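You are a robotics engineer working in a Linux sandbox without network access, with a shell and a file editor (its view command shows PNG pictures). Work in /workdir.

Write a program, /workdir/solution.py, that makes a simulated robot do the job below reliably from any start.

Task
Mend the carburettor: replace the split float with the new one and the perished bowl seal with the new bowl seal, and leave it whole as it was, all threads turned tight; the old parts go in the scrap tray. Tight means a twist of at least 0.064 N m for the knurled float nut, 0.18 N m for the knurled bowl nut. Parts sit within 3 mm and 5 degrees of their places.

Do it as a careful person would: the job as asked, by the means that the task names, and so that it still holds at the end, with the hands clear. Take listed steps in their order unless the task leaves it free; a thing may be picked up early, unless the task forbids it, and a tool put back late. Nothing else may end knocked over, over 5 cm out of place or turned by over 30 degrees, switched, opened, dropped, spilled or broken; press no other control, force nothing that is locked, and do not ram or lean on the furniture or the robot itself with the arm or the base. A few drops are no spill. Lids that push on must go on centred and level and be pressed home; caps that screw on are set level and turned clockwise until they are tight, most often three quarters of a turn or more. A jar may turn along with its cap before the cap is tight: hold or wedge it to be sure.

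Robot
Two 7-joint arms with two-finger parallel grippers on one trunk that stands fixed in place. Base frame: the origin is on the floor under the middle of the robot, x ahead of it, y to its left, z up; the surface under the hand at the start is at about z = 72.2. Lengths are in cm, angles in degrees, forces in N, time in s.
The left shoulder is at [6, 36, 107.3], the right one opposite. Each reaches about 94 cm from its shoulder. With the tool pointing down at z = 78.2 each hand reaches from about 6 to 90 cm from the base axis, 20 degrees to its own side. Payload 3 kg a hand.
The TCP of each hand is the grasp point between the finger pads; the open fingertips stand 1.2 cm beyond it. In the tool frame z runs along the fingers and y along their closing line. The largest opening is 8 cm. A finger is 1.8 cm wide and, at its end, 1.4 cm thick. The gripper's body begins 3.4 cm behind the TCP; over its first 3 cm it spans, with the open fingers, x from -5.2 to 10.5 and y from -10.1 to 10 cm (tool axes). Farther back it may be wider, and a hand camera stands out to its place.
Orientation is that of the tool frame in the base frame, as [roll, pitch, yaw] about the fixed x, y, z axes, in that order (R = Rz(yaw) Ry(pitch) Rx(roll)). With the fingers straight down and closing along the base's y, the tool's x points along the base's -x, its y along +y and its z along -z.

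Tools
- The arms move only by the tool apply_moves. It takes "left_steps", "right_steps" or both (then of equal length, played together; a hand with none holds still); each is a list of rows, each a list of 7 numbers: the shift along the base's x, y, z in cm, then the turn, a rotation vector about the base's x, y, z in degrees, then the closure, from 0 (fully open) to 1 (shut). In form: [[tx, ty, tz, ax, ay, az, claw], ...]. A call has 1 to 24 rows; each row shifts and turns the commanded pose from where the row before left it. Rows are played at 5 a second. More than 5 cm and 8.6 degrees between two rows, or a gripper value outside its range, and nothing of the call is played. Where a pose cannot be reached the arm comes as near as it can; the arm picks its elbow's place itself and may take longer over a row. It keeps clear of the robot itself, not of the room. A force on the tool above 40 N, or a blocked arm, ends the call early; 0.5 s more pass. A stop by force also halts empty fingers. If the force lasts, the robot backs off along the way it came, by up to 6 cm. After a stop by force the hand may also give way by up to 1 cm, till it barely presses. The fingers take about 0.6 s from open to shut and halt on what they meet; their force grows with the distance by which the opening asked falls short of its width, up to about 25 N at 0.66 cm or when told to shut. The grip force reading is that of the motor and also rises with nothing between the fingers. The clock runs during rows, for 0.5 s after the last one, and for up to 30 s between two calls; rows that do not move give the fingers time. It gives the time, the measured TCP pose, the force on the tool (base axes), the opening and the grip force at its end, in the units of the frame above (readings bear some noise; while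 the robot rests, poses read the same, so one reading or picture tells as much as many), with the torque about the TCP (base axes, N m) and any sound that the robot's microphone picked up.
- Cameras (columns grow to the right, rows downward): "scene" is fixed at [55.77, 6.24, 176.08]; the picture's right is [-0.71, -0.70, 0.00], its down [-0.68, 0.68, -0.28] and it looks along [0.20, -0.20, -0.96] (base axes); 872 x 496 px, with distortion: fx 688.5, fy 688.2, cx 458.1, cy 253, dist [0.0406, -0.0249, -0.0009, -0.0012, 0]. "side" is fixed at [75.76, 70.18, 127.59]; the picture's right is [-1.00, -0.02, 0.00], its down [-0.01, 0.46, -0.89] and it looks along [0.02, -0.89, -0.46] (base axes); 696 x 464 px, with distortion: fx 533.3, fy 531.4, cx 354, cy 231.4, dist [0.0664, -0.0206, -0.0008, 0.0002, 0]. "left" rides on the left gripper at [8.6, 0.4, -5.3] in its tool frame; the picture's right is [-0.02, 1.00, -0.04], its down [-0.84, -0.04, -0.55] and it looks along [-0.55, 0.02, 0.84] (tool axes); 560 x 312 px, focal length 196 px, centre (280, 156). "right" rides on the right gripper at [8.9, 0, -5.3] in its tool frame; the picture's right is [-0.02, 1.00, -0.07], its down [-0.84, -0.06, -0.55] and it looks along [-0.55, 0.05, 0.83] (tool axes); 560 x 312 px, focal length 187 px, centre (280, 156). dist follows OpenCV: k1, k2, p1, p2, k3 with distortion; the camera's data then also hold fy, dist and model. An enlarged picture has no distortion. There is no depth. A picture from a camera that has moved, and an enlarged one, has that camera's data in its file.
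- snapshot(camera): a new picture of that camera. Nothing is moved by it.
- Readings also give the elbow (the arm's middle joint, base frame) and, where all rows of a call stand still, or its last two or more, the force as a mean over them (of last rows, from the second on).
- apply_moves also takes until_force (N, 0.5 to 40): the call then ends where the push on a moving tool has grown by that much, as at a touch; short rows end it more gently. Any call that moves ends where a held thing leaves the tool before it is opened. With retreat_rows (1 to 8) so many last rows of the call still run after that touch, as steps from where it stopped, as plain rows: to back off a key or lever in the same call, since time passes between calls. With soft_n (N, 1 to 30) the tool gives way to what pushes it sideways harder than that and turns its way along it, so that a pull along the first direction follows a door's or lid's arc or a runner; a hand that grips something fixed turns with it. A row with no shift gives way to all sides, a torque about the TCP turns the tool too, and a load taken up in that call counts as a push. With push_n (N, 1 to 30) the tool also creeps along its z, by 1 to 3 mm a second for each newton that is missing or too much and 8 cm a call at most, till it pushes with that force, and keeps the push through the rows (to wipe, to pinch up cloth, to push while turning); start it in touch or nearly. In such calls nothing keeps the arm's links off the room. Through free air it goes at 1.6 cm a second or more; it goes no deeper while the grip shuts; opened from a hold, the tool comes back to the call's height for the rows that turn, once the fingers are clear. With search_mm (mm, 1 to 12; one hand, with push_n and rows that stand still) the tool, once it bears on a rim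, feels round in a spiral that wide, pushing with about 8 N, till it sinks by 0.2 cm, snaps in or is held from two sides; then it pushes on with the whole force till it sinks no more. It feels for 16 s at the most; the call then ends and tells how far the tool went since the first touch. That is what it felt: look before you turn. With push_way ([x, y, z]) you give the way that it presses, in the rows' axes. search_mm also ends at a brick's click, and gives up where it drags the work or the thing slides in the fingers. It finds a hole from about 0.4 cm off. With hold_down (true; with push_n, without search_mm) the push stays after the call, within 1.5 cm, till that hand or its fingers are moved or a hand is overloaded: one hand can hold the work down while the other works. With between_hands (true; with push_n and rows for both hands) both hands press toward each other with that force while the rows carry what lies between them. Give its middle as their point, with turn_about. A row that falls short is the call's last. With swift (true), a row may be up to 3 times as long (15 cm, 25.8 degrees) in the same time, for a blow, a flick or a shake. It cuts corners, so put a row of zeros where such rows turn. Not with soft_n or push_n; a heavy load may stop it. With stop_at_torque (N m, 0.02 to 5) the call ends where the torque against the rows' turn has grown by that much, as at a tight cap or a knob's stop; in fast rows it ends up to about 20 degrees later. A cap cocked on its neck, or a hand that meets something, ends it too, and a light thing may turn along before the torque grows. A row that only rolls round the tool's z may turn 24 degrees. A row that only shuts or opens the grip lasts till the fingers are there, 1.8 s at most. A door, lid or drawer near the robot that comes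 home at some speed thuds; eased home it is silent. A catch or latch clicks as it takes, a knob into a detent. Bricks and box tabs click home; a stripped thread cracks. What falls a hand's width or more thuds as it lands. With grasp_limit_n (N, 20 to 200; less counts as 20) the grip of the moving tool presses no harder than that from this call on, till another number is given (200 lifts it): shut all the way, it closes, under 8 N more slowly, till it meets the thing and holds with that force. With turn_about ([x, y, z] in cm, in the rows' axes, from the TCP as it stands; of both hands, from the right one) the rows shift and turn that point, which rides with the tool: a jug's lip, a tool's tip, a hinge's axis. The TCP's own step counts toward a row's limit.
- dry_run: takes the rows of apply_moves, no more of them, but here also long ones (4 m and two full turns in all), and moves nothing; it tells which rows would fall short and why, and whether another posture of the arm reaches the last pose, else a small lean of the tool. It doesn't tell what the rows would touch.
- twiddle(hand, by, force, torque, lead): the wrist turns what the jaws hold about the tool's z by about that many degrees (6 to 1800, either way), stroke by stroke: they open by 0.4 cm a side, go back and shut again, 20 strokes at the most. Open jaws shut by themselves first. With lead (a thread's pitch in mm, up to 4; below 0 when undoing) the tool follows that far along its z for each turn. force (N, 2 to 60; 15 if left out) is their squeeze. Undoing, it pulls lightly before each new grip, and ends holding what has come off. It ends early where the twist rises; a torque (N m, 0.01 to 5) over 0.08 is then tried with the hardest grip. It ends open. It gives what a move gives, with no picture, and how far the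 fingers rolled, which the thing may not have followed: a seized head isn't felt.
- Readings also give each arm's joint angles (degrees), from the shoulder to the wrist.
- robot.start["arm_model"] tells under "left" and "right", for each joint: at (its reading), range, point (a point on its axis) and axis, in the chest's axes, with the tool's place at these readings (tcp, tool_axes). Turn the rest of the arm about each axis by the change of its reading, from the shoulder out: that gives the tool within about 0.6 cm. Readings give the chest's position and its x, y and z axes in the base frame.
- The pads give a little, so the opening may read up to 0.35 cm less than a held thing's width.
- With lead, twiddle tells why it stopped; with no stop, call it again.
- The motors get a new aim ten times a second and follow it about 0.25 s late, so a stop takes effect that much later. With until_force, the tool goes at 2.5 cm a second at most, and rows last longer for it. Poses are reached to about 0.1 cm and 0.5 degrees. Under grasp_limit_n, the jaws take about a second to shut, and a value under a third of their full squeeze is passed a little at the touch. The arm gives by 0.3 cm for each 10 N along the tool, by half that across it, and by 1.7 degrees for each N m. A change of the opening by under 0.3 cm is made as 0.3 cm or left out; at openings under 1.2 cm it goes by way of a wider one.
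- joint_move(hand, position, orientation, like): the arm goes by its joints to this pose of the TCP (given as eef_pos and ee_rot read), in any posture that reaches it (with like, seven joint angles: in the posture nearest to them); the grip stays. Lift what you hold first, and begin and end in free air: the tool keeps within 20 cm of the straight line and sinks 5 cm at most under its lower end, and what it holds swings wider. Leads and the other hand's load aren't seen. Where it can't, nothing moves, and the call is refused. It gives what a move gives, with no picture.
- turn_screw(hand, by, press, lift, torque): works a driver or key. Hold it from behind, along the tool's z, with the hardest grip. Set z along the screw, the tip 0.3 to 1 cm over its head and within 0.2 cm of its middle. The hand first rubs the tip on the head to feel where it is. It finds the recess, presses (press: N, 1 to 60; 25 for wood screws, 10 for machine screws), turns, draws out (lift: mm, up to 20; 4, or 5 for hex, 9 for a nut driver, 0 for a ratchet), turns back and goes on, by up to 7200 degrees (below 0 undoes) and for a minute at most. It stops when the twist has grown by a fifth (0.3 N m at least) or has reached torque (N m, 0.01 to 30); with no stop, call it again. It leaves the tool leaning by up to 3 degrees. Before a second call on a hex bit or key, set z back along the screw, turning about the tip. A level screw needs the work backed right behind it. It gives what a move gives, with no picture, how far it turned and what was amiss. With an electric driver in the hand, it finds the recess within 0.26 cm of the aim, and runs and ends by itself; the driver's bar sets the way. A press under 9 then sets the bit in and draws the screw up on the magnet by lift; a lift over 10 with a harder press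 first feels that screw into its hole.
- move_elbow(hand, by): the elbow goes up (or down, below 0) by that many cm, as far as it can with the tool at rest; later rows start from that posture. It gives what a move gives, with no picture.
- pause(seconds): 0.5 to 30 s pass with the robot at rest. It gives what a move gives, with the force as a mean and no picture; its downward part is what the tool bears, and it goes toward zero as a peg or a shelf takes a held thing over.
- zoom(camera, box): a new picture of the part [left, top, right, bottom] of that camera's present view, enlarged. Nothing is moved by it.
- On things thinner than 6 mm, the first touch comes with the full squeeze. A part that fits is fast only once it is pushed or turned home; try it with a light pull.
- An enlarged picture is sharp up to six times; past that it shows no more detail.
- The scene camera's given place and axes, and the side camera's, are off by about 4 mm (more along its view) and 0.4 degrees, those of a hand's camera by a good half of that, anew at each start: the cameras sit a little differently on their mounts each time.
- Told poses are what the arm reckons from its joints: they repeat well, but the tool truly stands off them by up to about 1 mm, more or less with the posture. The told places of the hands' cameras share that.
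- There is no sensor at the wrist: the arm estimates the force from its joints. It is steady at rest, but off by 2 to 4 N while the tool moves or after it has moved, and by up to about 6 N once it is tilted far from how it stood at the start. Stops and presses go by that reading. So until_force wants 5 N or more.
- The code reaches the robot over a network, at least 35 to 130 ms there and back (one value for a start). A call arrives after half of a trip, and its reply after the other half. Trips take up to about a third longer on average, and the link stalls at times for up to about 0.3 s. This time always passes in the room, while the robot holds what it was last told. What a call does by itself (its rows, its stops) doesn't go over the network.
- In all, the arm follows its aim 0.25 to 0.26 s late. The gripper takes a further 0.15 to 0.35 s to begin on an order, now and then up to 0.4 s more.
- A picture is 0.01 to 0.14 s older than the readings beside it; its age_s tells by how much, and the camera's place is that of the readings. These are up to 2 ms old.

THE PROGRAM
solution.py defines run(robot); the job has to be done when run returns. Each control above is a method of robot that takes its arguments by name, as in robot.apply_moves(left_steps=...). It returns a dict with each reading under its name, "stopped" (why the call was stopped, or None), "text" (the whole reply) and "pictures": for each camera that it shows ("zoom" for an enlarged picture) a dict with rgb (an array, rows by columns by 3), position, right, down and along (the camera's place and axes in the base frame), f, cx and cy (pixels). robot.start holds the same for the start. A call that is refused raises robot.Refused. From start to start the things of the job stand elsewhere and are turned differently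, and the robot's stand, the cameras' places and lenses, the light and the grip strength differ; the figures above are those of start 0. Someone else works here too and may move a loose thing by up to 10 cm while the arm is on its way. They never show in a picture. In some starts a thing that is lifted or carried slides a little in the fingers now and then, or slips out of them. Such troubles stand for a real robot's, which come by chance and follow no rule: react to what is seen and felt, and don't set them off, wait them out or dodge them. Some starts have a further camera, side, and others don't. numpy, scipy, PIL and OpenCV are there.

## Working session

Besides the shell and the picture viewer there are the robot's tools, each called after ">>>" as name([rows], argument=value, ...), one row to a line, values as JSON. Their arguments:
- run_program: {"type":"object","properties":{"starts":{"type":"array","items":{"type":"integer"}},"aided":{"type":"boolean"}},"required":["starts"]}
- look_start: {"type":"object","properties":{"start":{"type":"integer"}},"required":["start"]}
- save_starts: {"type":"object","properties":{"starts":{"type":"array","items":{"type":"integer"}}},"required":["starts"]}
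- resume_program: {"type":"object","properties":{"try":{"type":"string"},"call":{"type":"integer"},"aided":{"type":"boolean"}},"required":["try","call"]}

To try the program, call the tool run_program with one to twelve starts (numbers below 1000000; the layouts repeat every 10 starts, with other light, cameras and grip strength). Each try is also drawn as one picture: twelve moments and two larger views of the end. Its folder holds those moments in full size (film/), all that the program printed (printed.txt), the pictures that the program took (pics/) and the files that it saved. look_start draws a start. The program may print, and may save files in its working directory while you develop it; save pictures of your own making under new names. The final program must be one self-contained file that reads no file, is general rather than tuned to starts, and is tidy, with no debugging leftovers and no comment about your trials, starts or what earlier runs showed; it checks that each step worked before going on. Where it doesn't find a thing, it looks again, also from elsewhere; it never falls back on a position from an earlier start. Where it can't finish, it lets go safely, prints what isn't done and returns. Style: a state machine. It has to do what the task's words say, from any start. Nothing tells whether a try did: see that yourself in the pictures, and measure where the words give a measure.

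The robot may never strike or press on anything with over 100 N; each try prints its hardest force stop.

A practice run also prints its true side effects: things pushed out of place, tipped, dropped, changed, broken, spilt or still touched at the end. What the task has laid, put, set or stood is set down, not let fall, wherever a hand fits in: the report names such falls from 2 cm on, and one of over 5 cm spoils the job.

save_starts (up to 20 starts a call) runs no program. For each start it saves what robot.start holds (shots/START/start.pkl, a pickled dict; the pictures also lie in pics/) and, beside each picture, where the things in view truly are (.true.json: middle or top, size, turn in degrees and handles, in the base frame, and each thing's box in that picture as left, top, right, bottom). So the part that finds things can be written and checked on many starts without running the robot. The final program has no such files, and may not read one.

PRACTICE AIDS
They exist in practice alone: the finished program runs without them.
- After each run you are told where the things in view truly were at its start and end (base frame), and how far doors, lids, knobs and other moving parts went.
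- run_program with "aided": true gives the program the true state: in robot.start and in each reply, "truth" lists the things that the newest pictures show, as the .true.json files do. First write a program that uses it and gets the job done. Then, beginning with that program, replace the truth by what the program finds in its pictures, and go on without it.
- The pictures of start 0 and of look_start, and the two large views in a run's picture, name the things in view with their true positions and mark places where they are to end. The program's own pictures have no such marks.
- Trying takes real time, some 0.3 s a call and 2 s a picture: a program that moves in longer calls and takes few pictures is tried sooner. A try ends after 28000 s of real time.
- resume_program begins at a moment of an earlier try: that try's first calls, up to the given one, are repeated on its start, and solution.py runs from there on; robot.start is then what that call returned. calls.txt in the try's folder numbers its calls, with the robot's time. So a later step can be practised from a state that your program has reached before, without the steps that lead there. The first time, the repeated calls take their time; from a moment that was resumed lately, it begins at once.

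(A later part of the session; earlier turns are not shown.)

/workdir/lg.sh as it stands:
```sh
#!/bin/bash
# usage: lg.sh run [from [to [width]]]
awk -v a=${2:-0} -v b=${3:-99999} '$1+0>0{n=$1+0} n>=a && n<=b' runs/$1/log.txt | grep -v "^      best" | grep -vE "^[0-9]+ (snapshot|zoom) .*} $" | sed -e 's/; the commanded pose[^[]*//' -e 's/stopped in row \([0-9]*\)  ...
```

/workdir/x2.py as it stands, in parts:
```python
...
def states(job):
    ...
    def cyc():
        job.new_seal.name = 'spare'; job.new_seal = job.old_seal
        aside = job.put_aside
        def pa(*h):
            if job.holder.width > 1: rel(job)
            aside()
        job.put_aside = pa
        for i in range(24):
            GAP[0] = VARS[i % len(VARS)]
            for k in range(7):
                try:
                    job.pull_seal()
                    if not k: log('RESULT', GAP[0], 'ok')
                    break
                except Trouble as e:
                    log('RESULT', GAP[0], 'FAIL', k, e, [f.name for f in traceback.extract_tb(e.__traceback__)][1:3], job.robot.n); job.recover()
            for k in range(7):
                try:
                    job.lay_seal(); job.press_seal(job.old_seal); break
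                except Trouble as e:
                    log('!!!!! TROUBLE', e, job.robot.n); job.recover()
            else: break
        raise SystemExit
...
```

>>> run_program(starts=[0,1,2,13,4,5,26,7,8,9], aided=true)

```text
start 0: the program ran to its end; ended at 2733 s after 1431 calls; force stops 1, the hardest at 40 N; side effects: none; picture: runs/047_start0/film.png
truly, at the start (base frame, cm): new bowl seal middle [72.4, -37.3, 72.4], turned -91.0 degrees; new float middle [78.5, -31.0, 73.0], turned -96.0 degrees; float bowl middle [71.2, -14.6, 80.7], turned -105.0 degrees; knurled bowl nut middle [71.2, -14.6, 83.9], turned 50.0 degrees; perished bowl seal middle [71.2, -14.6, 78.6], turned -105.0 degrees; carb scrap top [88.2, 11.3, 72.6], turned -113.0 degrees
truly, at the end (base frame, cm): new bowl seal middle [72.4, -37.3, 72.4], turned -91.0 degrees; new float middle [78.3, -31.1, 73.0], turned -98.0 degrees; float bowl middle [71.7, 3.9, 74.1], turned -92.0 degrees; fibre washer middle [61.7, -40.2, 72.4], turned -126.0 degrees; knurled float nut middle [67.2, -47.2, 72.7], turned -77.0 degrees; knurled bowl nut middle [63.7, -31.1, 73.0], turned 28.0 degrees; split float middle [86.3, 8.7, 73.3], turned -110.0 degrees; perished bowl seal middle [71.2, -14.6, 78.6], turned -108.0 degrees; carb scrap top [88.2, 11.3, 72.6], turned -113.0 degrees; leaflet middle [104.8, -11.9, 85.1], turned -111.0 degrees; scrap tray middle [88.2, 11.3, 73.3], turned -113.0 degrees
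real 3603

start 1: the program ran to its end; ended at 799 s after 439 calls; force stops 0; side effects: none; picture: runs/047_start1/film.png
truly, at the start (base frame, cm): new bowl seal middle [79.2, -23.8, 71.6], turned -63.0 degrees; new float middle [70.2, -28.8, 72.2], turned -82.0 degrees; float bowl middle [74.6, -3.4, 80.2], turned -95.0 degrees; knurled bowl nut middle [74.6, -3.4, 83.5], turned -95.0 degrees; perished bowl seal middle [74.6, -3.4, 78.0], turned -95.0 degrees; carb scrap top [84.7, 21.8, 71.8], turned -111.0 degrees; scrap tray middle [84.7, 21.8, 72.5], turned -111.0 degrees; leaflet middle [100.5, -18.2, 84.2], turned -84.0 degrees
truly, at the end (base frame, cm): new bowl seal middle [79.2, -23.8, 71.6], turned -63.0 degrees; new float middle [70.2, -28.8, 72.2], turned -82.0 degrees; float bowl middle [66.7, -43.0, 73.5], turned -127.0 degrees; fibre washer middle [78.2, -35.0, 71.6], turned -120.0 degrees; knurled float nut middle [80.8, -43.5, 71.9], turned -74.0 degrees; knurled bowl nut middle [65.8, -19.5, 72.2], turned 28.0 degrees; split float middle [82.1, 18.9, 72.6], turned -56.0 degrees; perished bowl seal middle [65.8, 12.4, 71.6], turned -45.0 degrees; carb scrap top [84.8, 21.8, 71.8], turned -111.0 degrees
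Trouble in 'cyc': the right hand does not reach [65.4 12.5 72.7]
Trouble in 'cyc': the right hand does not reach [65.4 12.5 72.7]
Trouble in 'cyc': the right hand does not reach [65.4 12.5 72.7]
Trouble in 'cyc': the right hand does not reach [65.4 12.5 72.7]
Trouble in 'cyc': the right hand does not reach [65.4 12.4 72.7]
Trouble in 'cyc': the right hand does not reach [65.5 12.4 72.7]
Trouble in 'cyc': the right hand does not reach [65.5 12.4 72.7]
Not done: cyc
real 1129

start 2: the program ran to its end; ended at 2516 s after 1263 calls; force stops 0; side effects: none; picture: runs/047_start2/film.png
truly, at the start (base frame, cm): new bowl seal middle [72.9, -16.9, 72.5], turned -98.0 degrees; new float middle [75.3, 0.1, 73.1], turned -109.0 degrees; float bowl middle [73.9, 9.5, 81.3], turned -87.0 degrees; fibre washer middle [73.9, 9.5, 83.5], turned -87.0 degrees; knurled bowl nut middle [73.9, 9.5, 84.7], turned -17.0 degrees; perished bowl seal middle [73.9, 9.5, 79.0], turned -87.0 degrees; carb scrap top [81.5, 40.5, 72.8], turned -74.0 degrees
truly, at the end (base frame, cm): new bowl seal middle [72.9, -16.9, 72.5], turned -98.0 degrees; new float middle [75.3, 0.1, 73.1], turned -109.0 degrees; float bowl middle [67.2, 50.3, 74.4], turned -62.0 degrees; fibre washer middle [65.6, 36.3, 72.5], turned -66.0 degrees; knurled float nut middle [66.6, -7.6, 72.8], turned 48.0 degrees; knurled bowl nut middle [69.1, 27.7, 73.1], turned 111.0 degrees; split float middle [80.6, 36.9, 73.6], turned 131.0 degrees; perished bowl seal middle [73.9, 9.4, 79.0], turned -127.0 degrees; carb scrap top [81.5, 40.5, 72.8], turned -74.0 degrees; leaflet middle [106.2, 9.8, 86.7], turned -99.0 degrees; scrap tray middle [81.5, 40.5, 73.5], turned -74.0 degrees
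real 3286

start 13: the program ran to its end; ended at 2796 s after 1327 calls; force stops 1, the hardest at 43 N; side effects: none; picture: runs/047_start13/film.png
truly, at the start (base frame, cm): new bowl seal middle [68.9, -19.8, 73.1], turned -70.0 degrees; new float middle [67.4, -6.0, 73.7], turned -85.0 degrees; float bowl middle [72.3, 8.7, 82.4], turned -88.0 degrees; fibre washer middle [72.3, 8.7, 84.8], turned -88.0 degrees; knurled bowl nut middle [72.3, 8.7, 85.9], turned 173.0 degrees; perished bowl seal middle [72.3, 8.7, 80.0], turned -88.0 degrees; carb scrap top [78.9, 36.0, 73.2], turned -102.0 degrees
truly, at the end (base frame, cm): new bowl seal middle [68.9, -19.8, 73.1], turned -70.0 degrees; new float middle [67.4, -6.0, 73.7], turned -85.0 degrees; float bowl middle [75.9, 60.2, 75.0], turned -47.0 degrees; fibre washer middle [66.8, 49.2, 73.1], turned -54.0 degrees; knurled float nut middle [62.2, 35.9, 73.4], turned -3.0 degrees; knurled bowl nut middle [63.8, 26.2, 73.7], turned 96.0 degrees; split float middle [77.6, 32.6, 74.1], turned 109.0 degrees; perished bowl seal middle [72.3, 8.6, 80.0], turned -75.0 degrees; carb scrap top [78.9, 36.0, 73.2], turned -102.0 degrees; leaflet middle [103.7, 13.0, 85.4], turned -74.0 degrees; scrap tray middle [78.9, 36.0, 73.9], turned -102.0 degrees
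real 3143

start 4: the program ran to its end; ended at 2647 s after 1315 calls; force stops 1, the hardest at 40 N; side effects: none; picture: runs/047_start4/film.png
truly, at the start (base frame, cm): new bowl seal middle [73.2, -4.2, 72.9], turned -104.0 degrees; new float middle [78.4, 13.4, 73.5], turned -132.0 degrees; float bowl middle [72.4, 20.6, 81.8], turned -79.0 degrees; knurled bowl nut middle [72.4, 20.6, 85.1], turned 38.0 degrees; perished bowl seal middle [72.4, 20.6, 79.5], turned -79.0 degrees; carb scrap top [75.2, 51.0, 73.1], turned -67.0 degrees; scrap tray middle [75.2, 51.0, 73.7], turned -67.0 degrees
truly, at the end (base frame, cm): new bowl seal middle [73.2, -4.2, 72.9], turned -104.0 degrees; new float middle [78.4, 13.4, 73.5], turned -132.0 degrees; float bowl middle [64.0, 63.7, 74.8], turned 19.0 degrees; fibre washer middle [59.9, 46.2, 72.9], turned -56.0 degrees; knurled float nut middle [64.8, 3.2, 73.2], turned 111.0 degrees; knurled bowl nut middle [64.9, 37.7, 73.5], turned -118.0 degrees; split float middle [74.4, 47.1, 73.9], turned 137.0 degrees; perished bowl seal middle [72.5, 20.6, 79.5], turned 46.0 degrees; carb scrap top [75.2, 51.0, 73.1], turned -67.0 degrees; leaflet middle [100.1, 18.8, 85.8], turned -79.0 degrees; scrap tray middle [75.2, 51.0, 73.7], turned -67.0 degrees
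real 3041

start 5: the program ran to its end; ended at 1384 s after 782 calls; force stops 0; side effects: none; picture: runs/047_start5/film.png
truly, at the start (base frame, cm): new bowl seal middle [77.1, -29.1, 72.7], turned -109.0 degrees; new float middle [64.2, -29.9, 73.3], turned -91.0 degrees; float bowl middle [74.0, -7.5, 81.5], turned -99.0 degrees; fibre washer middle [74.0, -7.5, 83.8], turned -99.0 degrees; knurled bowl nut middle [74.0, -7.5, 84.8], turned -99.0 degrees; perished bowl seal middle [74.0, -7.5, 79.3], turned -99.0 degrees; carb scrap top [88.2, 16.1, 72.9], turned -88.0 degrees; scrap tray middle [88.2, 16.1, 73.7], turned -88.0 degrees
truly, at the end (base frame, cm): new bowl seal middle [77.1, -29.1, 72.7], turned -109.0 degrees; new float middle [64.5, -29.9, 73.3], turned -90.0 degrees; float bowl middle [66.4, 9.7, 74.6], turned -86.0 degrees; fibre washer middle [79.3, -39.9, 72.7], turned -123.0 degrees; knurled float nut middle [73.7, -46.9, 73.0], turned 7.0 degrees; knurled bowl nut middle [70.4, -37.9, 73.3], turned -64.0 degrees; split float middle [87.3, 12.6, 73.8], turned -91.0 degrees; perished bowl seal middle [75.0, -7.7, 79.4], turned 76.0 degrees; carb scrap top [88.2, 16.1, 72.9], turned -88.0 degrees
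real 1632

start 26: the program ran to its end; ended at 6111 s after 3583 calls; force stops 1, the hardest at 42 N; side effects: carb old seal on the floor; carb old seal was dropped, not set down; picture: runs/047_start26/film.png
truly, at the start (base frame, cm): new bowl seal middle [70.4, -26.7, 73.0], turned -88.0 degrees; new float middle [78.1, -20.3, 73.6], turned -144.0 degrees; float bowl middle [74.8, -0.8, 82.1], turned -95.0 degrees; fibre washer middle [74.8, -0.8, 84.4], turned -95.0 degrees; knurled bowl nut middle [74.8, -0.8, 85.6], turned 88.0 degrees; perished bowl seal middle [74.8, -0.8, 79.7], turned -95.0 degrees; carb scrap top [85.9, 28.4, 73.1], turned -92.0 degrees; scrap tray middle [85.9, 28.4, 73.8], turned -92.0 degrees
truly, at the end (base frame, cm): new bowl seal middle [70.4, -26.7, 73.0], turned -88.0 degrees; new float middle [78.1, -20.3, 73.6], turned -144.0 degrees; float bowl middle [63.5, 14.1, 74.9], turned -81.0 degrees; fibre washer middle [79.0, -33.4, 73.0], turned -119.0 degrees; knurled float nut middle [82.0, -42.3, 73.3], turned 162.0 degrees; knurled bowl nut middle [64.5, -17.3, 73.6], turned -75.0 degrees; split float middle [83.5, 24.9, 74.0], turned -38.0 degrees; perished bowl seal middle [25.4, -59.5, 1.0], turned 55.0 degrees; carb scrap top [85.9, 28.4, 73.1], turned -92.0 degrees; leaflet middle [103.0, -9.6, 86.1], turned -98.0 degrees; scrap tray middle [85.9, 28.4, 73.8], turned -92.0 degrees
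real 5921

start 7: the program ran to its end; ended at 2439 s after 1724 calls; force stops 0; side effects: none; picture: runs/047_start7/film.png
truly, at the start (base frame, cm): new bowl seal middle [73.5, -24.8, 73.2], turned -85.0 degrees; new float middle [65.0, -23.9, 73.8], turned -87.0 degrees; float bowl middle [72.6, -8.5, 82.5], turned -99.0 degrees; fibre washer middle [72.6, -8.5, 85.0], turned -99.0 degrees; knurled bowl nut middle [72.6, -8.5, 86.1], turned 164.0 degrees; perished bowl seal middle [72.6, -8.5, 80.1], turned -99.0 degrees; carb scrap top [87.3, 18.7, 73.3], turned -83.0 degrees
truly, at the end (base frame, cm): new bowl seal middle [73.5, -24.8, 73.2], turned -85.0 degrees; new float middle [65.0, -23.9, 73.8], turned -87.0 degrees; float bowl middle [62.5, -47.8, 75.1], turned -133.0 degrees; fibre washer middle [75.5, -39.3, 73.2], turned -123.0 degrees; knurled float nut middle [76.6, -48.3, 73.5], turned 2.0 degrees; knurled bowl nut middle [67.1, -34.3, 73.8], turned 61.0 degrees; split float middle [85.0, 15.6, 74.2], turned -36.0 degrees; perished bowl seal middle [72.7, 11.3, 73.2], turned 40.0 degrees; carb scrap top [87.3, 18.7, 73.3], turned -83.0 degrees; scrap tray middle [87.3, 18.7, 74.0], turned -83.0 degrees; leaflet middle [96.6, -19.2, 85.2], turned -113.0 degrees
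real 2757

start 8: the program ran to its end; ended at 2448 s after 1246 calls; force stops 0; side effects: none; picture: runs/047_start8/film.png
truly, at the start (base frame, cm): new bowl seal middle [68.2, -29.1, 71.7], turned -69.0 degrees; new float middle [84.3, -12.5, 72.3], turned -110.0 degrees; float bowl middle [73.8, 0.5, 80.6], turned -95.0 degrees; knurled bowl nut middle [73.8, 0.5, 83.9], turned -95.0 degrees; perished bowl seal middle [73.8, 0.5, 78.3], turned -95.0 degrees; carb scrap top [84.0, 27.1, 71.9], turned -103.0 degrees
truly, at the end (base frame, cm): new bowl seal middle [68.2, -29.1, 71.7], turned -69.0 degrees; new float middle [84.3, -12.5, 72.3], turned -110.0 degrees; float bowl middle [78.4, -38.9, 73.6], turned -125.0 degrees; fibre washer middle [78.3, -22.9, 71.7], turned -113.0 degrees; knurled float nut middle [61.8, -14.0, 72.0], turned 147.0 degrees; knurled bowl nut middle [70.3, -18.0, 72.3], turned -117.0 degrees; split float middle [82.0, 23.6, 72.7], turned -41.0 degrees; perished bowl seal middle [73.8, 0.6, 78.3], turned 162.0 degrees; carb scrap top [84.0, 27.1, 71.9], turned -103.0 degrees; leaflet middle [104.4, -9.4, 85.5], turned -90.0 degrees; scrap tray middle [84.0, 27.1, 72.6], turned -103.0 degrees
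real 2914

start 9: the program ran to its end; ended at 821 s after 414 calls; force stops 0; side effects: none; picture: runs/047_start9/film.png
truly, at the start (base frame, cm): new bowl seal middle [80.2, -4.8, 71.2], turned -112.0 degrees; new float middle [70.8, -2.6, 71.8], turned -96.0 degrees; float bowl middle [73.7, 13.8, 80.0], turned -84.0 degrees; fibre washer middle [73.7, 13.8, 82.3], turned -84.0 degrees; knurled bowl nut middle [73.7, 13.8, 83.4], turned -76.0 degrees; perished bowl seal middle [73.7, 13.8, 77.7], turned -84.0 degrees; carb scrap top [81.5, 43.9, 71.4], turned -90.0 degrees
truly, at the end (base frame, cm): new bowl seal middle [80.2, -4.8, 71.2], turned -112.0 degrees; new float middle [70.9, -2.7, 71.8], turned -96.0 degrees; float bowl middle [66.9, 54.8, 73.1], turned -49.0 degrees; fibre washer middle [64.9, 40.7, 71.2], turned -61.0 degrees; knurled float nut middle [59.4, 25.8, 71.5], turned 93.0 degrees; knurled bowl nut middle [66.9, 31.2, 71.8], turned -161.0 degrees; split float middle [80.0, 40.0, 72.2], turned 115.0 degrees; perished bowl seal middle [74.8, 13.9, 77.8], turned -130.0 degrees; carb scrap top [81.5, 43.9, 71.4], turned -90.0 degrees; leaflet middle [104.4, 12.4, 83.3], turned -70.0 degrees
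real 1003
```

```bash
cd /workdir && grep -h "^RESULT" runs/047_*/log.txt | grep " ok" | sort | uniq -c; for r in runs/047_*; do echo "$r"; grep -E "FAIL|TROUBLE" $r/log.txt | sed -e 's/perished bowl seal/OS/g' -e 's/!!!!! TROUBLE/T/' -e 's/(the readings.*one//' | cut -c1-150 | head -9; done
```

```text
     32 RESULT 0.2 ok
     41 RESULT 0.45 ok
     37 RESULT 0.6 ok
     37 RESULT 0.75 ok
runs/047_start0
T the part slipped out of the fingers 251
RESULT 0.6 FAIL 0 the perished seal did not come clear of the stud ['pull_seal'] 473
RESULT 0.6 FAIL 1 the part slipped out of the fingers ['pull_seal', 'move'] 496
RESULT 0.6 FAIL 0 the perished seal did not come clear of the stud ['pull_seal'] 689
RESULT 0.6 FAIL 1 the fingers met something on their way to the OS ['pull_seal', 'level_seal'] 698
RESULT 0.2 FAIL 0 the perished seal did not come clear of the stud ['pull_seal'] 1166
RESULT 0.2 FAIL 0 the perished seal did not come clear of the stud ['pull_seal'] 1372
runs/047_start1
RESULT 0.45 FAIL 0 the right hand does not reach [65.4 12.5 72.7] ['pull_seal', 'pa'] 235
RESULT 0.6 FAIL 0 the right hand does not reach [65.4 12.5 72.7] ['pull_seal', 'pa'] 291
RESULT 0.6 FAIL 0 the right hand does not reach [65.4 12.4 72.7] ['pull_seal', 'pa'] 348
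T the fingers shut to 0.0 cm instead of on the spare 370
RESULT 0.6 FAIL 0 the right hand does not reach [65.5 12.4 72.7] ['pull_seal', 'pa'] 420
runs/047_start13
RESULT 0.45 FAIL 0 the perished seal did not come clear of the stud ['pull_seal'] 761
runs/047_start2
T the fingers shut to 0.0 cm instead of on the OS 197
runs/047_start26
RESULT 0.45 FAIL 0 the part slipped out of the fingers ['pull_seal', 'grip'] 382
RESULT 0.6 FAIL 0 the part slipped out of the fingers ['pull_seal', 'move'] 1073
RESULT 0.6 FAIL 1 the OS was not found ['pull_seal', 'locate'] 1319
RESULT 0.6 FAIL 2 the OS was not found ['pull_seal', 'locate'] 1544
RESULT 0.6 FAIL 3 the OS was not found ['pull_seal', 'locate'] 1769
RESULT 0.6 FAIL 4 the OS was not found ['pull_seal', 'locate'] 1994
RESULT 0.6 FAIL 5 the OS was not found ['pull_seal', 'locate'] 2219
RESULT 0.6 FAIL 6 the part slipped out of the fingers ['pull_seal', 'move'] 2395
T the fingers shut to 5.38 cm instead of on the OS 2494
runs/047_start4
RESULT 0.2 FAIL 0 the perished seal did not come clear of the stud ['pull_seal'] 516
T the fingers shut to 0.0 cm instead of on the OS 646
RESULT 0.2 FAIL 0 the part slipped out of the fingers ['pull_seal', 'grip'] 1092
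runs/047_start5
T the part slipped out of the fingers 485
T the part slipped out of the fingers 631
T the fingers met something on their way to the OS 730
T the fingers met something on their way to the OS 740
T the fingers met something on their way to the OS 750
T the fingers met something on their way to the OS 760
T the fingers met something on their way to the OS 770
T the fingers met something on their way to the OS 780
runs/047_start7
T the part slipped out of the fingers 272
T the OS could not be picked up 523
T the OS could not be picked up 763
T the OS could not be picked up 1004
T the OS could not be picked up 1244
T the OS could not be picked up 1484
T the OS could not be picked up 1724
runs/047_start8
runs/047_start9
RESULT 0.2 FAIL 0 the part slipped out of the fingers ['pull_seal', 'move'] 317
T the fingers met something on their way to the OS 349
T the fingers met something on their way to the OS 359
T the fingers met something on their way to the OS 369
T the fingers met something on their way to the OS 382
T the fingers met something on their way to the OS 392
T the fingers met something on their way to the OS 402
T the fingers met something on their way to the OS 412
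```

```bash
cd /workdir && Q=F ./lg.sh 047_start1 229 235 290; echo; ./lg.sh 047_start5 716 730 200;  ./lg.sh 047_start5 770 780 200 | tail -7; echo; ./lg.sh 047_start9 340 349 200 | tail -7
```

```text
229 move<pull_seal<cyc R n14 d[-0.09,-0.21,-0.28] o0.0  p [74.61,-3.83,81.9] a [95.4,37.5,0.1] w 5.37 q [-9,62,38,80,6,41,-89]   [OS [74.6,-3.7,82.1] t78 y-160]
230 move<pull_seal<cyc R n1 d[0.1,-0.87,-0.04] o0.0  p [74.72,-4.77,81.84] a [95.1,44.7,0.1] w 2.58 q [-14,65,43,80,10,41,-95]   [OS [74.7,-4.5,81.5] t90 y-175]
231 grip<pull_seal<cyc R n1 d[0,0,0] o0.0  p [74.72,-4.77,81.84] a [95.1,44.7,0.1] w 2.4 q [-14,65,43,80,10,41,-95]  
232 move<pull_seal<cyc R n11 d[0.94,-9.86,2.84] o0.0  p [75.75,-14.59,84.73] a [95.3,-40.1,0.1] w 2.4 q [27,60,-2,61,-36,78,-56]   [OS [75.8,-14.9,84.5] t5 y-130]
     REL [0.09,-0.02,0.38] tilt 5 w 2.4 dz -0.23
233 travel<set_down<put_aside R n24 d[-10.29,27.13,-9.17] o0.0  p [67.03,7.86,75.37] a [113.8,-39.9,0.2] w 2.4 q [45,87,0,25,-37,86,-60] right hand out of reach,approached as far as the arm can: row 9 (row 9: the arm is stretched; short by 1.6 cm and 1.0 degrees)  [OS [67.2,7.6,75.1] t6 y-
234 travel<set_down<put_aside R n20 d[-1.61,4.67,0.16] o0.0  p [66.5,8.6,75.35] a [114.8,-39.9,0.3] w 2.4 q [46,86,-2,26,-35,85,-60] right hand out of reach,approached as far as the arm can: row 1 (row 1: the arm is stretched; short by 2.9 cm and 2.0 degrees)  [OS [66.6,8.3,75.1] t6 y-111]
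235 travel<set_down<put_aside R n19 d[-1.08,3.93,0.18] o0.0  p [66.39,8.87,75.42] a [114.7,-39.8,0.1] w 2.4 q [46,86,-2,26,-34,85,-60] right hand out of reach,approached as far as the arm can: row 1 (row 1: the arm is stretched; short by 3.6 cm and 2.0 degrees)  [OS [66.5,8.6,75.2] t6 y-11
RESULT 0.45 FAIL 0 the right hand does not reach [65.4 12.5 72.7] ['pull_seal','pa'] 235

717 swing<travel<look_for R n1 d[0,0,0] o8.0 {'position': [68.61577582395479,-29.052725860868993,105.3],'orientation': [-180,0,-173.66887818821056],'like': [6.331121811789448,16.200000000000003,0,100.
718 travel<look_for<search_table R n6 d[-5.81,-0.58,-15.22] o8.0  p [62.74,-29.65,90.1] a [6.4,-0,0] F [0.6,-0.6,-0.1] w 7.99  
  RING 0.6 [63.32,-29.92] (240,40)
  RING 0.6 [63.24,-29.88] (240,40)
  SPOT OS 0.6 table [63.27,-30.07] floor 0.0  None
723 travel<approach<pick R n11 d[-2.09,-0.22,0.01] o2.5  p [60.67,-29.88,90.17] a [86.1,-0.3,0.1] F [-0.8,-0.1,0.5] w 2.47  
  RING 0.58 [64.05,-29.92] (0,0)
  RING 0.59 [64.06,-30.07] (280,40)
  SPOT OS 0.59 table [64.19,-30.15] floor 0.0  None
728 move<pick<shift R n7 d[0.94,-0.09,-12.88] o2.5  p [61.65,-29.95,77.24] a [86,-0.3,0.2] F [-0.1,-0.1,0.5] w 2.47  
729 feel<lower<lower R n12 d[-0.01,-0.01,-2.89] o2.5 uf5.0 p [61.63,-29.92,75.36] a [86,-0.3,0.2] F [-1,0.3,1.1] w 2.47 r10 TOUCH[new float [64.3,-29.9,73.3] t0 y-91]
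730 feel<lower<lower R n7 d[-0,-0.05,-1] o2.5 uf5.0 p [61.68,-29.98,75.36] a [86.1,-0.2,0] F [-0.2,0.1,1.8] w 2.47 r4 TOUCH[new float [64.3,-29.9,73.3] t0 y-90]
!!!!! TROUBLE the fingers met something on their way to the OS 730
772 move<rise<recover R n5 d[-0.02,-0.03,11.75] o2.5  p [61.01,-31.3,90.14] a [105.4,0.3,0.1] F [-0.2,-0.5,1.1] w 2.47  
773 travel<approach<pick R n1 d[-0,0.07,-0.02] o2.5  p [61.02,-31.24,90.08] a [105.4,-0.1,-0.2] F [0.2,-0.3,1.3] w 2.47  
  SPOT OS 0.29 table [63.5,-30.53] floor 0.0  None
778 move<pick<shift R n7 d[-0,0.01,-12.83] o2.5  p [61.01,-31.23,77.28] a [105.4,-0,-0.2] F [-0.2,0.3,1.5] w 2.47  
779 feel<lower<lower R n12 d[0,0.01,-2.91] o2.5 uf5.0 p [61,-31.19,75.35] a [105.4,-0,-0.2] F [0.2,-0.9,2] w 2.47 r11 TOUCH
780 feel<lower<lower R n7 d[0.02,-0.03,-0.99] o2.5 uf5.0 p [61.04,-31.18,75.35] a [105.4,-0,-0.3] F [0,-0.8,2] w 2.47 r3 TOUCH
!!!!! TROUBLE the fingers met something on their way to the OS 780

  RING 0.61 [70.56,-2.98] (220,24)
  RING 0.6 [70.56,-2.99] (220,24)
  SPOT OS 0.61 table [70.41,-2.62] floor 0.0  None
347 move<pick<shift L n7 d[-0.33,0.42,-12.94] o2.5  p [71.84,-0.38,75.74] a [-30.9,0.3,0] F [-1.5,-1.3,-0.6] w 2.46  
348 feel<lower<lower L n12 d[-0.05,-0.01,-2.89] o2.5 uf5.0 p [71.84,-0.35,73.85] a [-30.9,0.2,0] F [-1.3,-2,-1.1] w 2.46 r11 TOUCH
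349 feel<lower<lower L n7 d[-0.1,-0.05,-0.98] o2.5 uf5.0 p [71.8,-0.43,73.86] a [-30.9,0.2,0] F [-1.7,-1.9,-1.1] w 2.46 r4 TOUCH[new float [70.8,-2.7,71.8] t0 y-96]
!!!!! TROUBLE the fingers met something on their way to the OS 349
```

```bash
cd /workdir && ./lg.sh 047_start7 270 315 170 | grep -vE "feel<lower<lower|move<"; echo; ./lg.sh 047_start26 1068 1073 200; echo;  ./lg.sh 047_start26 379 382 200; echo; ./lg.sh 047_start9 313 317 200; echo; ./lg.sh 047_start0 466 473 200; ./lg.sh 047_start0 491 496 200
```

```text
270 grip<hold<pick R n1 d[0,0,0] o0.0  p [64.9,10.39,74.23] a [86.7,-0.2,0.2] F [0.3,-0.1,0.8] w 0.49   [OS [67.6,10.1,73.2] t0 y4]
272 travel<lay_seal<cyc R n14 d[5.05,-19.92,11.94] o0.0  p [66.48,4.11,84.24] a [123.6,-0.1,-13.1] F [-0.7,0.5,1.7] w 0.0 r10 the held thing left the tool[OS [69.8,14.2,7
!!!!! TROUBLE the part slipped out of the fingers 272
273 grip<release<recover R n1 d[0,0,0] o0.9  p [66.48,4.09,84.2] a [123.5,-0.2,-13.1] F [0.5,0.6,0.6] w 1.01  
274 feel<recover<cyc R n8 d[0,-0.01,2.98] o0.9 uf20 p [66.5,4.08,87.17] a [123.5,-0.2,-13] F [0.3,0,-0.1] w 1.01  
277 swing<park<travel R n1 d[0,0,0] o8.0 {'position': [40.468271355427284,-42.07768621834256,105.3],'orientation': [180,0,170],'like': [-10,-34.2,0,154.1,0,62,0]} p [40.4
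278 swing<travel<look_for L n1 d[0,0,0] o8.0 {'position': [61.727645973323625,6.615829528946922,105.3],'orientation': [180,0,152.19813689438323],'like': [27.8018631056167
279 travel<look_for<search_table L n10 d[4.74,-2.46,-13.77] o8.0  p [66.46,4.16,91.61] a [-64.1,-0,0] F [0.8,0.3,1.8] w 7.99  
  SPOT OS 0.85 table [69.77,14.19] floor 0.0  None
284 travel<approach<pick L n8 d[4.19,12.67,-0.05] o2.5  p [70.68,16.81,91.52] a [-18.6,0.1,0.1] F [-0.2,-0.9,0.8] w 2.5  
  SPOT OS 0.94 table [69.84,14.33] floor 0.0  None
289 feel<lower<pick L n10 d[0,-0.02,-1.39] o2.5 uf5.0 p [70.75,17,74.17] a [-18.7,0.1,0.2] F [-0.8,0.6,1.4] w 2.5 r7 TOUCH
290 grip<hold<pick L n1 d[0,0,0] o0.0  p [70.75,17,74.16] a [-18.7,0.1,0.2] F [-0.8,0.5,1.4] w 0.41   [OS [69.9,14.5,73.2] t0 y56]
292 travel<set_down<put_aside L n2 d[2.79,-3.07,-0.01] o0.0  p [73.52,13.93,76.66] a [-20.3,-0.1,0.2] F [-1.1,1.2,0.3] w 0.41   [OS [72.6,11.4,75.6] t0 y54]
294 feel<lower<set_down L n12 d[-0.01,0.02,-1.79] o0.0 uf5.0 p [73.55,13.87,74.17] a [-20.3,-0.1,0.1] F [1.3,0.2,1.1] w 0.41 r8 TOUCH[OS [72.6,11.4,73.2] t0 y54]
295 grip<release<put_aside L n1 d[0,0,0] o1.3  p [73.55,13.88,74.17] a [-20.3,-0.1,0.1] F [1.3,0,1] w 1.31  
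  SPOT OS 0.94 table [72.66,11.42] floor 0.0  None
299 travel<approach<pick L n1 d[0.1,0.1,0.02] o2.5  p [73.6,13.99,91.5] a [-20.3,-0.1,-0.4] F [-0.8,-1.2,0.5] w 2.52  
  SPOT OS 0.95 table [72.66,11.49] floor 0.0  None
304 feel<lower<pick L n10 d[-0,0.02,-1.44] o2.5 uf5.0 p [73.62,14.05,74.17] a [-20.3,-0.1,-0.3] F [0.5,2.4,3] w 2.52 r7 TOUCH
305 grip<hold<pick L n1 d[0,0,0] o0.0  p [73.62,14.05,74.17] a [-20.3,-0.1,-0.3] F [1,2.1,2.5] w 0.41   [OS [72.7,11.5,73.2] t0 y54]
307 travel<set_down<put_aside L n1 d[-0.09,-0.17,0.02] o0.0  p [73.51,13.86,76.66] a [-20.3,0.4,0.2] F [1.3,1.3,0.6] w 0.41   [OS [72.6,11.4,75.6] t0 y54]
309 feel<lower<set_down L n13 d[-0.01,0.01,-1.81] o0.0 uf5.0 p [73.54,13.88,74.17] a [-20.3,0.4,0.2] F [1.1,0,1.7] w 0.41 r8 TOUCH[OS [72.6,11.4,73.2] t0 y54]
310 grip<release<put_aside L n1 d[0,0,0] o1.3  p [73.54,13.87,74.17] a [-20.3,0.4,0.2] F [1.1,0.1,1.8] w 1.31  
  SPOT OS 0.95 table [72.65,11.43] floor 0.0  None
314 travel<approach<pick L n1 d[0.09,0.12,-0.01] o2.5  p [73.62,13.99,91.48] a [-20.3,-0.1,0.2] F [-1.1,0.7,1.3] w 2.52  

1068 grip<hold<grip_across R n1 d[0,0,0] o0.0  p [74.86,-0.96,79.74] a [124.1,-40.1,0.1] F [-1.2,-0.1,0.7] w 5.69   [OS [74.7,-0.9,79.7] t0 y32]
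1069 feel<pull_seal<cyc R n15 d[-0,0.01,4.37] o0.0 uf30 p [74.9,-1.05,84.11] a [124.1,-40.1,0.1] F [-0.2,-0.2,-1.2] w 5.69   [OS [74.8,-0.9,84.1] t3 y32]
1070 move<pull_seal<cyc R n14 d[-0.08,0.06,-0.12] o0.0  p [74.68,-0.96,84.03] a [96.9,37.7,0.2] F [0.7,-1.9,0.8] w 5.69   [OS [74.7,-1,84.3] t74 y7]
1071 move<pull_seal<cyc R n1 d[0.17,-0.86,-0.01] o0.0  p [74.91,-1.9,84.01] a [97.2,44.5,-0.1] F [-0.6,-1.9,1.1] w 2.56 r1 the held thing left the tool[OS [75,-1.9,83.5] t83 y7]
1072 grip<pull_seal<cyc R n1 d[0,0,0] o0.0  p [74.9,-1.9,84.06] a [97.1,44.5,0] F [-1.4,-2.3,2.9] w 5.36   [OS [74.9,-1.5,83.4] t75 y4]
1073 move<pull_seal<cyc R n11 d[-0.04,0.43,0.08] o0.0  p [75.04,-1.55,84.29] a [96.6,-26.7,-0.9] F [12.8,5.8,-1.3] w 0.94 right hand out of reach,approached as far as the arm can: row 10 (row 10: the 
RESULT 0.6 FAIL 0 the part slipped out of the fingers ['pull_seal','move'] 1073

379 feel<pull_seal<cyc R n15 d[0,-0.01,4.22] o0.0 uf30 p [74.87,-0.93,83.92] a [124.1,-39.7,0.5] F [-0.3,0.5,0.5] w 5.71   [OS [74.8,-0.8,83.9] t0 y-60]
380 move<pull_seal<cyc R n14 d[-0.09,-0.02,-0.16] o0.0  p [74.73,-0.92,83.79] a [97.4,37.2,-0.4] F [-0.2,-2.6,1.6] w 5.69   [OS [74.8,-1,84.1] t77 y-97]
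381 move<pull_seal<cyc R n1 d[0.15,-0.89,0.01] o0.0  p [74.9,-1.79,83.77] a [96.6,44.8,0.5] F [1.2,-1.5,2.6] w 2.56 r1 the held thing left the tool[OS [74.9,-1.8,83.4] t86 y-156]
382 grip<pull_seal<cyc R n1 d[0,0,0] o0.0  p [74.89,-1.8,83.74] a [96.6,44.7,0.5] F [1,-1.9,-0.1] w 0.95   [OS [74.3,0.3,80.1] t29 y-114]
RESULT 0.45 FAIL 0 the part slipped out of the fingers ['pull_seal','grip'] 382

313 feel<lower<grip_across L n4 d[0,-0,-0.99] o6.4 uf5.0 p [73.83,13.99,77.73] a [-123.7,-40.1,0.3] F [-0.3,-1.7,1] w 6.4  
314 grip<hold<grip_across L n1 d[0,0,0] o0.0  p [73.82,13.98,77.77] a [-123.7,-40.1,0.3] F [-0.7,-1.4,1.1] w 5.46   [OS [73.7,13.8,77.7] t0 y-172]
315 feel<pull_seal<cyc L n13 d[-0.01,-0,3.83] o0.0 uf30 p [73.78,13.97,81.53] a [-123.7,-40.1,0.3] F [-0.7,-1.9,1.7] w 5.46   [OS [73.7,13.8,81.5] t0 y-172]
316 move<pull_seal<cyc L n15 d[-0.07,0.02,-0.13] o0.0  p [73.84,14.03,81.33] a [-88.7,37.3,0.2] F [-0.6,0.4,0.2] w 5.46   [OS [73.8,14,81.5] t77 y-168]
317 move<pull_seal<cyc L n1 d[-0.08,0.86,0.06] o0.0  p [73.7,14.82,81.34] a [-88.5,44.6,0.2] F [-4.5,0,-2] w 0.97   [OS [75.6,13.9,81.5] t35 y-148]
RESULT 0.2 FAIL 0 the part slipped out of the fingers ['pull_seal','move'] 317

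466 feel<pull_seal<cyc R n14 d[-0.01,-0.01,4.05] o0.0 uf30 p [71.25,-14.93,82.55] a [116.2,-40,0.1] F [-1.9,0.5,-2.4] w 5.15   [OS [71.1,-14.7,82.6] t0 y-21]
467 move<pull_seal<cyc R n14 d[-0.08,-0.02,-0.14] o0.0  p [71.17,-14.89,82.45] a [88,37.5,0] F [-0.7,-1,1.2] w 5.15   [OS [71.1,-14.8,82.7] t77 y-15]
468 move<pull_seal<cyc R n1 d[-0.03,-0.88,-0.01] o0.0  p [71.07,-15.74,82.43] a [88.1,44.7,0.1] F [-1.8,0.2,2.9] w 3.26 r1 the held thing left the tool[OS [71.1,-15.2,81.9] t79 y-11]
469 grip<pull_seal<cyc R n1 d[0,0,0] o0.0  p [71.03,-15.87,82.52] a [88,44.5,0.2] F [-4,-2.8,5.6] w 3.71   [OS [71.1,-15.1,81.9] t85 y-7]
470 move<pull_seal<cyc R n11 d[0.09,0.46,0.1] o0.0  p [71.14,-15.31,82.54] a [87.9,-39.8,-0.3] F [-1.2,-0.6,-1.7] w 5.09   [OS [71.1,-15.6,81.6] t5 y-45]
471 feel<lower<pull_seal R n12 d[-0,0.02,-2.98] o0.0 uf5.0 p [71.2,-15.29,80.49] a [88.2,-40,0.2] F [-0.2,0.4,1.5] w 5.09 r10 TOUCH[OS [71.2,-15.6,79.5] t5 y-45]
472 feel<lower<pull_seal R n7 d[-0.06,-0.02,-0.91] o0.0 uf5.0 p [71.2,-15.28,80.49] a [88.2,-40,0.2] F [-0.5,-0.3,1.7] w 5.09 r3 TOUCH
473 grip<release<pull_seal R n1 d[0,0,0] o6.0  p [71.2,-15.28,80.49] a [88.2,-40,0.2] F [-0.4,-0.3,1.4] w 6.1   [OS [71.4,-15.3,78.9] t31 y-39]
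RESULT 0.6 FAIL 0 the perished seal did not come clear of the stud ['pull_seal'] 473
491 feel<lower<grip_across R n24 d[-0.01,0,-5.98] o6.0 uf5.0 p [71.23,-14.84,79.5] a [116,-39.7,-0.1] F [-0.2,-1.5,1.2] w 6.02  
492 feel<lower<grip_across R n4 d[-0,0,-1] o6.0 uf5.0 p [71.26,-14.85,78.54] a [116,-39.7,-0.1] F [-1,-0.1,1.6] w 6.02  
493 grip<hold<grip_across R n1 d[0,0,0] o0.0  p [71.26,-14.85,78.53] a [116,-39.7,-0.1] F [-1,-0.1,1.5] w 5.23   [OS [71.2,-14.7,78.9] t9 y-25]
494 feel<pull_seal<cyc R n14 d[0,-0,4.03] o0.0 uf30 p [71.27,-14.85,82.61] a [116,-39.7,-0.1] F [-0.6,-0.3,-1.5] w 5.23   [OS [71.2,-14.6,83] t9 y-25]
495 move<pull_seal<cyc R n14 d[-0.11,-0.05,-0.19] o0.0  p [71.08,-14.81,82.48] a [88.1,37.5,-0.3] F [-1.3,-0.6,1.3] w 4.22 r14 the held thing left the tool[OS [81.1,-16.9,73.7] t152 y126]
496 move<pull_seal<cyc R n1 d[0.05,-0.97,-0.08] o0.0  p [71.17,-15.1,82.44] a [88.7,44.8,-0.3] F [3.9,12.5,1.4] w 0.91   [new float [78.4,-31.1,73] t0 y-97] [OS [80.7,-28.6,73.2] t161 y41]
RESULT 0.6 FAIL 1 the part slipped out of the fingers ['pull_seal','move'] 496
```

```bash
cd /workdir; grep -h -A1 "move<pull_seal.*left the tool" runs/047_*/log.txt | grep -v "^--" | sed -e 's/^[0-9]* \([0-9.]*\) \([a-z]*\)<.* w \([0-9.]*\) g \([0-9.]*\) .*/\1 \2 \3 \4/' | paste - - | awk '{printf "%s/%s>%s/%s(%.1f) ", $3,$4,$7,$8,$5-$1} NR%8==0{print ""}' | head -12; echo; cat x1.py | head -60; echo ------; cat x3.py | head -70; echo -----; cat x5.py | head -40
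```

```text
2.34/24.8>2.34/25.4(0.7) 3.34/3.6>2.34/25.2(0.8) 3.38/1.6>2.32/25.0(0.7) 2.29/25.2>2.34/24.5(0.8) 3.26/3.1>3.71/26.9(0.7) 4.22/0.0>0.91/25.4(1.3) 2.32/25.2>2.32/25.0(0.8) 4.22/1.3>2.34/25.4(0.8) 
3.34/26.4>4.9/25.1(0.8) 2.3/25.1>2.34/24.5(0.8) 3.42/1.5>2.32/24.8(0.8) 2.45/3.6>2.32/25.2(0.8) 2.3/25.5>2.3/24.9(0.8) 2.34/6.5>2.34/24.3(1.2) 2.27/25.1>4.58/26.8(1.3) 2.3/18.7>2.34/25.3(0.7) 
2.29/25.0>2.32/25.0(2.1) 2.34/25.3>2.34/25.5(0.7) 3.14/3.8>2.34/24.8(0.7) 3.25/1.7>4.98/25.4(0.9) 3.48/1.5>2.43/38.4(0.8) 2.49/0.1>2.4/37.5(0.8) 2.85/2.5>2.58/40.9(1.3) 2.62/40.8>2.62/40.8(0.7) 
2.58/41.2>2.58/40.8(1.3) 2.58/41.8>2.58/41.6(0.8) 2.6/41.0>2.6/41.1(0.8) 2.62/41.1>2.62/41.4(0.8) 2.58/40.6>2.55/41.0(0.8) 3.59/1.4>2.6/40.6(0.8) 2.53/18.6>5.61/41.2(1.3) 2.6/40.8>2.6/41.4(1.2) 
3.91/1.5>2.6/39.4(1.6) 3.89/0.0>2.62/41.2(1.3) 2.6/41.0>2.6/40.9(0.8) 3.89/2.1>2.62/41.2(0.8) 2.58/35.8>2.58/41.1(0.8) 2.6/39.5>2.6/41.6(0.8) 2.4/39.5>2.43/40.2(0.8) 2.43/40.1>2.43/39.9(0.8) 
2.82/6.1>2.43/39.2(1.4) 2.43/40.0>2.43/40.6(0.8) 2.43/39.7>2.43/40.3(0.8) 2.4/39.8>2.4/39.6(1.3) 2.43/40.4>2.43/40.2(1.2) 4.5/0.8>2.43/39.2(1.3) 2.43/39.7>2.43/40.0(0.7) 2.46/40.4>2.46/39.8(0.8) 
2.43/40.5>2.43/40.2(1.5) 3.48/0.7>2.43/40.1(0.8) 3.54/1.1>2.43/39.6(0.7) 3.51/0.1>2.43/39.9(1.2) 2.57/40.9>2.57/41.2(0.8) 2.57/41.4>2.57/40.9(1.6) 2.56/41.1>2.56/41.3(0.9) 2.56/28.6>0.95/41.1(1.5) 
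2.54/39.8>2.52/40.1(0.8) 3.74/1.1>2.56/41.4(0.8) 2.5/40.5>2.5/40.5(0.9) 3.71/0.1>2.52/40.9(0.9) 3.73/1.6>2.54/41.1(0.8) 3.64/1.1>2.5/41.2(0.9) 2.5/40.2>2.5/40.7(0.8) 2.54/41.0>2.54/41.3(0.8) 
3.73/0.1>2.52/41.0(0.9) 2.56/40.4>5.36/42.3(0.8) 4.88/42.6>0.95/41.3(1.5) 2.51/40.9>2.51/40.7(0.8) 2.51/40.8>2.47/40.7(0.7) 2.66/0.1>2.47/40.9(0.8) 2.47/40.7>2.47/40.7(0.8) 2.51/41.1>2.51/40.7(0.7) 
4.45/44.5>5.47/41.4(0.8) 5.24/41.1>5.4/41.6(1.7) 2.55/40.7>2.55/41.1(2.0) 3.72/0.0>2.51/40.8(1.3) 2.55/4.9>2.47/40.2(1.3) 2.47/41.6>2.47/41.2(0.8) 3.65/2.1>2.51/40.3(1.3) 2.51/41.1>2.51/41.2(0.7) 
3.53/0.0>2.43/40.8(0.8) 3.31/0.7>0.95/41.7(0.8) 2.66/2.6>2.47/41.3(1.3) 2.51/40.9>2.51/41.3(0.7) 3.48/1.7>2.45/40.0(0.7) 2.47/39.9>2.47/40.3(0.7) 2.4/29.7>2.45/39.6(1.5) 3.55/1.1>2.47/40.0(1.2) 
2.47/39.5>2.47/39.9(0.8) 2.5/15.8>2.47/40.5(0.7) 2.45/39.9>2.45/40.1(0.8) 2.57/13.1>2.45/40.2(1.2) 2.5/39.4>2.47/40.0(0.7) 3.1/0.6>2.46/39.4(0.8) 4.62/1.4>2.46/39.2(0.9) 2.49/39.0>2.49/39.2(0.8) 


def rel(job, name='perished bowl seal'):
    h = job.worker; c, t, y = job.robot.T[name]
    log('      REL', _r(h.rot.inv().apply(np.array(c) - h.pos)), 'tilt', t, 'w', h.width)
def before(job):
    self = job
    hand, seal = self.worker, self.old_seal
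    angles = self.beside_stud(-33)
    g = np.array([0, 0, -0.6])
    ring = point(self.axis, self.table + seal.seat + seal.height / 2)
    tcp = ring - attitude(*angles).apply(g)
    self.hover(hand, tcp, angles, 2 * seal.radius + 0.8)
    hand.move(tcp + 7 * UP)
    hand.lower(tcp, tcp[2], step=0.4)
    hand.grip(); rel(job)
    u = point(direction(angles[0]), 0)
    ring = point(self.axis, self.table + STUD_TOP * self.size - 1.0)
    hand.move(ring - attitude(*angles).apply(g), step=0.4); rel(job)
    angles[1] = 27
    hand.travel(ring - attitude(*angles).apply(g), angles, until_force=8); rel(job)
    self.look_closer(hand.side, hand.pos, 4.5)
    try: hand.play([[*(3*UP - 1.5*u), 0, 0, 0]])
    except Trouble: pass
    rel(job)
    for _ in range(3):
        r = self.robot.pause(seconds=0.5); hand.read(r); log('   ', r['time_s'], r['right_gripper_force']); rel(job)
    self.look_closer(hand.side, hand.pos, 4.5)
    raise SystemExit
------

_st0 = _states
NAMES = {'bowl nut': 'knurled bowl nut', 'float nut': 'knurled float nut'}
def tru(job, part):
    job.look(job.worker.side); job.look('scene')
    c, t, y = job.robot.T[NAMES.get(part.name, part.name)]
    return np.array(c), t
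def shots(job, part):
    h = job.worker; c, t = tru(job, part); _STATE[1] = part.name
    for tw in (20, 130):
        job.hover(h, c, (h.yaw_for(c, tw), 0, 0))
        job.look_closer(h.side, c, part.radius + 4)
    job.park(h); job.look_closer('scene', c, 23)
    _STATE[1] = ''
def trial(job, part):
    h = job.worker; out = []
    for k in range(2):
        job.fetch(h, part)
        spot = job.free_spot(job.bowl, h); d = (spot - job.axis); d /= np.linalg.norm(d)
        job.hover(h, spot - 14 * d, (h.yaw_for(spot, 60), 0, 0))
        rows = [[*(3 * d), 0, 0, 0, 7 * k, 1 if i < 1 else 1 - (h.width + 0.5) / 8] for i in range(6)]
        job.held = job.holder = None
        h.read(job.robot.apply_moves(**{h.side + '_steps': rows})); h.aim = h.pos.copy(); h.opening = h.width
        job.robot.pause(seconds=3)
        c, t = tru(job, part); out.append((int(t), round(float(distance(c, spot)))))
        part.place, part.at = 'table', c[:2]
        if 10 < t < 170 or (t > 10 and part is not job.washer):
            shots(job, part); print(part.name, out); return
    if part is not job.washer:
        yaw = max((h.yaw_for(c, tw) for tw in (90, -90)), key=lambda y: job.clearance(part, c[:2], y))
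        for k in range(4):
            z = max(job.table + 1.65, c[2] + 0.3)
            tcp = c - attitude(yaw, 23).apply([0, 0, (z - c[2]) / np.cos(np.radians(23))])
            inh = attitude(yaw, 23).inv().apply(c - tcp)
            job.hover(h, tcp, (yaw, 23, 0), 2 * part.radius + 1.5)
            h.move(tcp + (2 * part.radius + 1) * UP, within=0.15)
            h.lower(tcp, tcp[2], step=0.25)
            h.grip()
            h.move(h.pos + 2 * UP)
            g = c + 2 * UP - attitude(yaw, -45).apply(inh)
            h.move(g, (yaw, -45, 0))
            h.lower(g, job.table + 1)
            h.grip(2 * part.radius + 1); job.rise(h)
            c0 = c; c, t = tru(job, part); out.append(('tip', int(t), round(float(distance(c, c0)), 1)))
            if t < 10: break
            shots(job, part); c, t = tru(job, part)
        part.at = c[:2]
    print(part.name, out)
def _states(job):
    S = _st0(job)[:2]
    def go(p):
        def g():
            if p.place == 'carburettor': (job.unscrew if p.pitch else job.lift)(p)
            try: trial(job, p)
            except Trouble as e:
                print('c', p.name, job.robot.n, e); job.held = job.holder = None; p.place, p.at = 'table', job.worker.pos[:2]; job.worker.grip(6); job.rise(job.worker)
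        return g
    for p in (job.bowl_nut, job.washer, job.bowl, job.float_nut, job.old_float, job.new_float):
        S.append((p.name, go(p)))
    return S
-----

def before(job):
    r = job.robot
    for h in job.hands:
        h.grip(h.opening)
    h = job.worker
    job.travel(h, job.axis, (h.yaw_for(job.axis, 0), 0, 0))
    for by in (10,):
        try: h.read(r.move_elbow(hand=h.side, by=by))
        except Exception as e: log('EXC', e)
    try:
        h.read(r.joint_move(hand=h.side, position=(h.pos+10*UP).tolist(), orientation=h.rot.as_euler('xyz', degrees=True).tolist(), like=[20, 40, 0, 80, 0, 60, 0])); h.aim = h.pos.copy()
    except Exception as e: log('EXC', e)
    job.park(h)
    job.travel(h, job.axis, (h.yaw_for(job.axis, 0), 0, 0))
    raise SystemExit
```

```bash
cd /workdir && grep -l -i "seal" e*.py | xargs wc -l; grep -n "grasp_limit" e*.py x*.py src_v1/* | head
```

```text
  21 e5.py
  16 e6.py
  25 e8.py
  62 total
```

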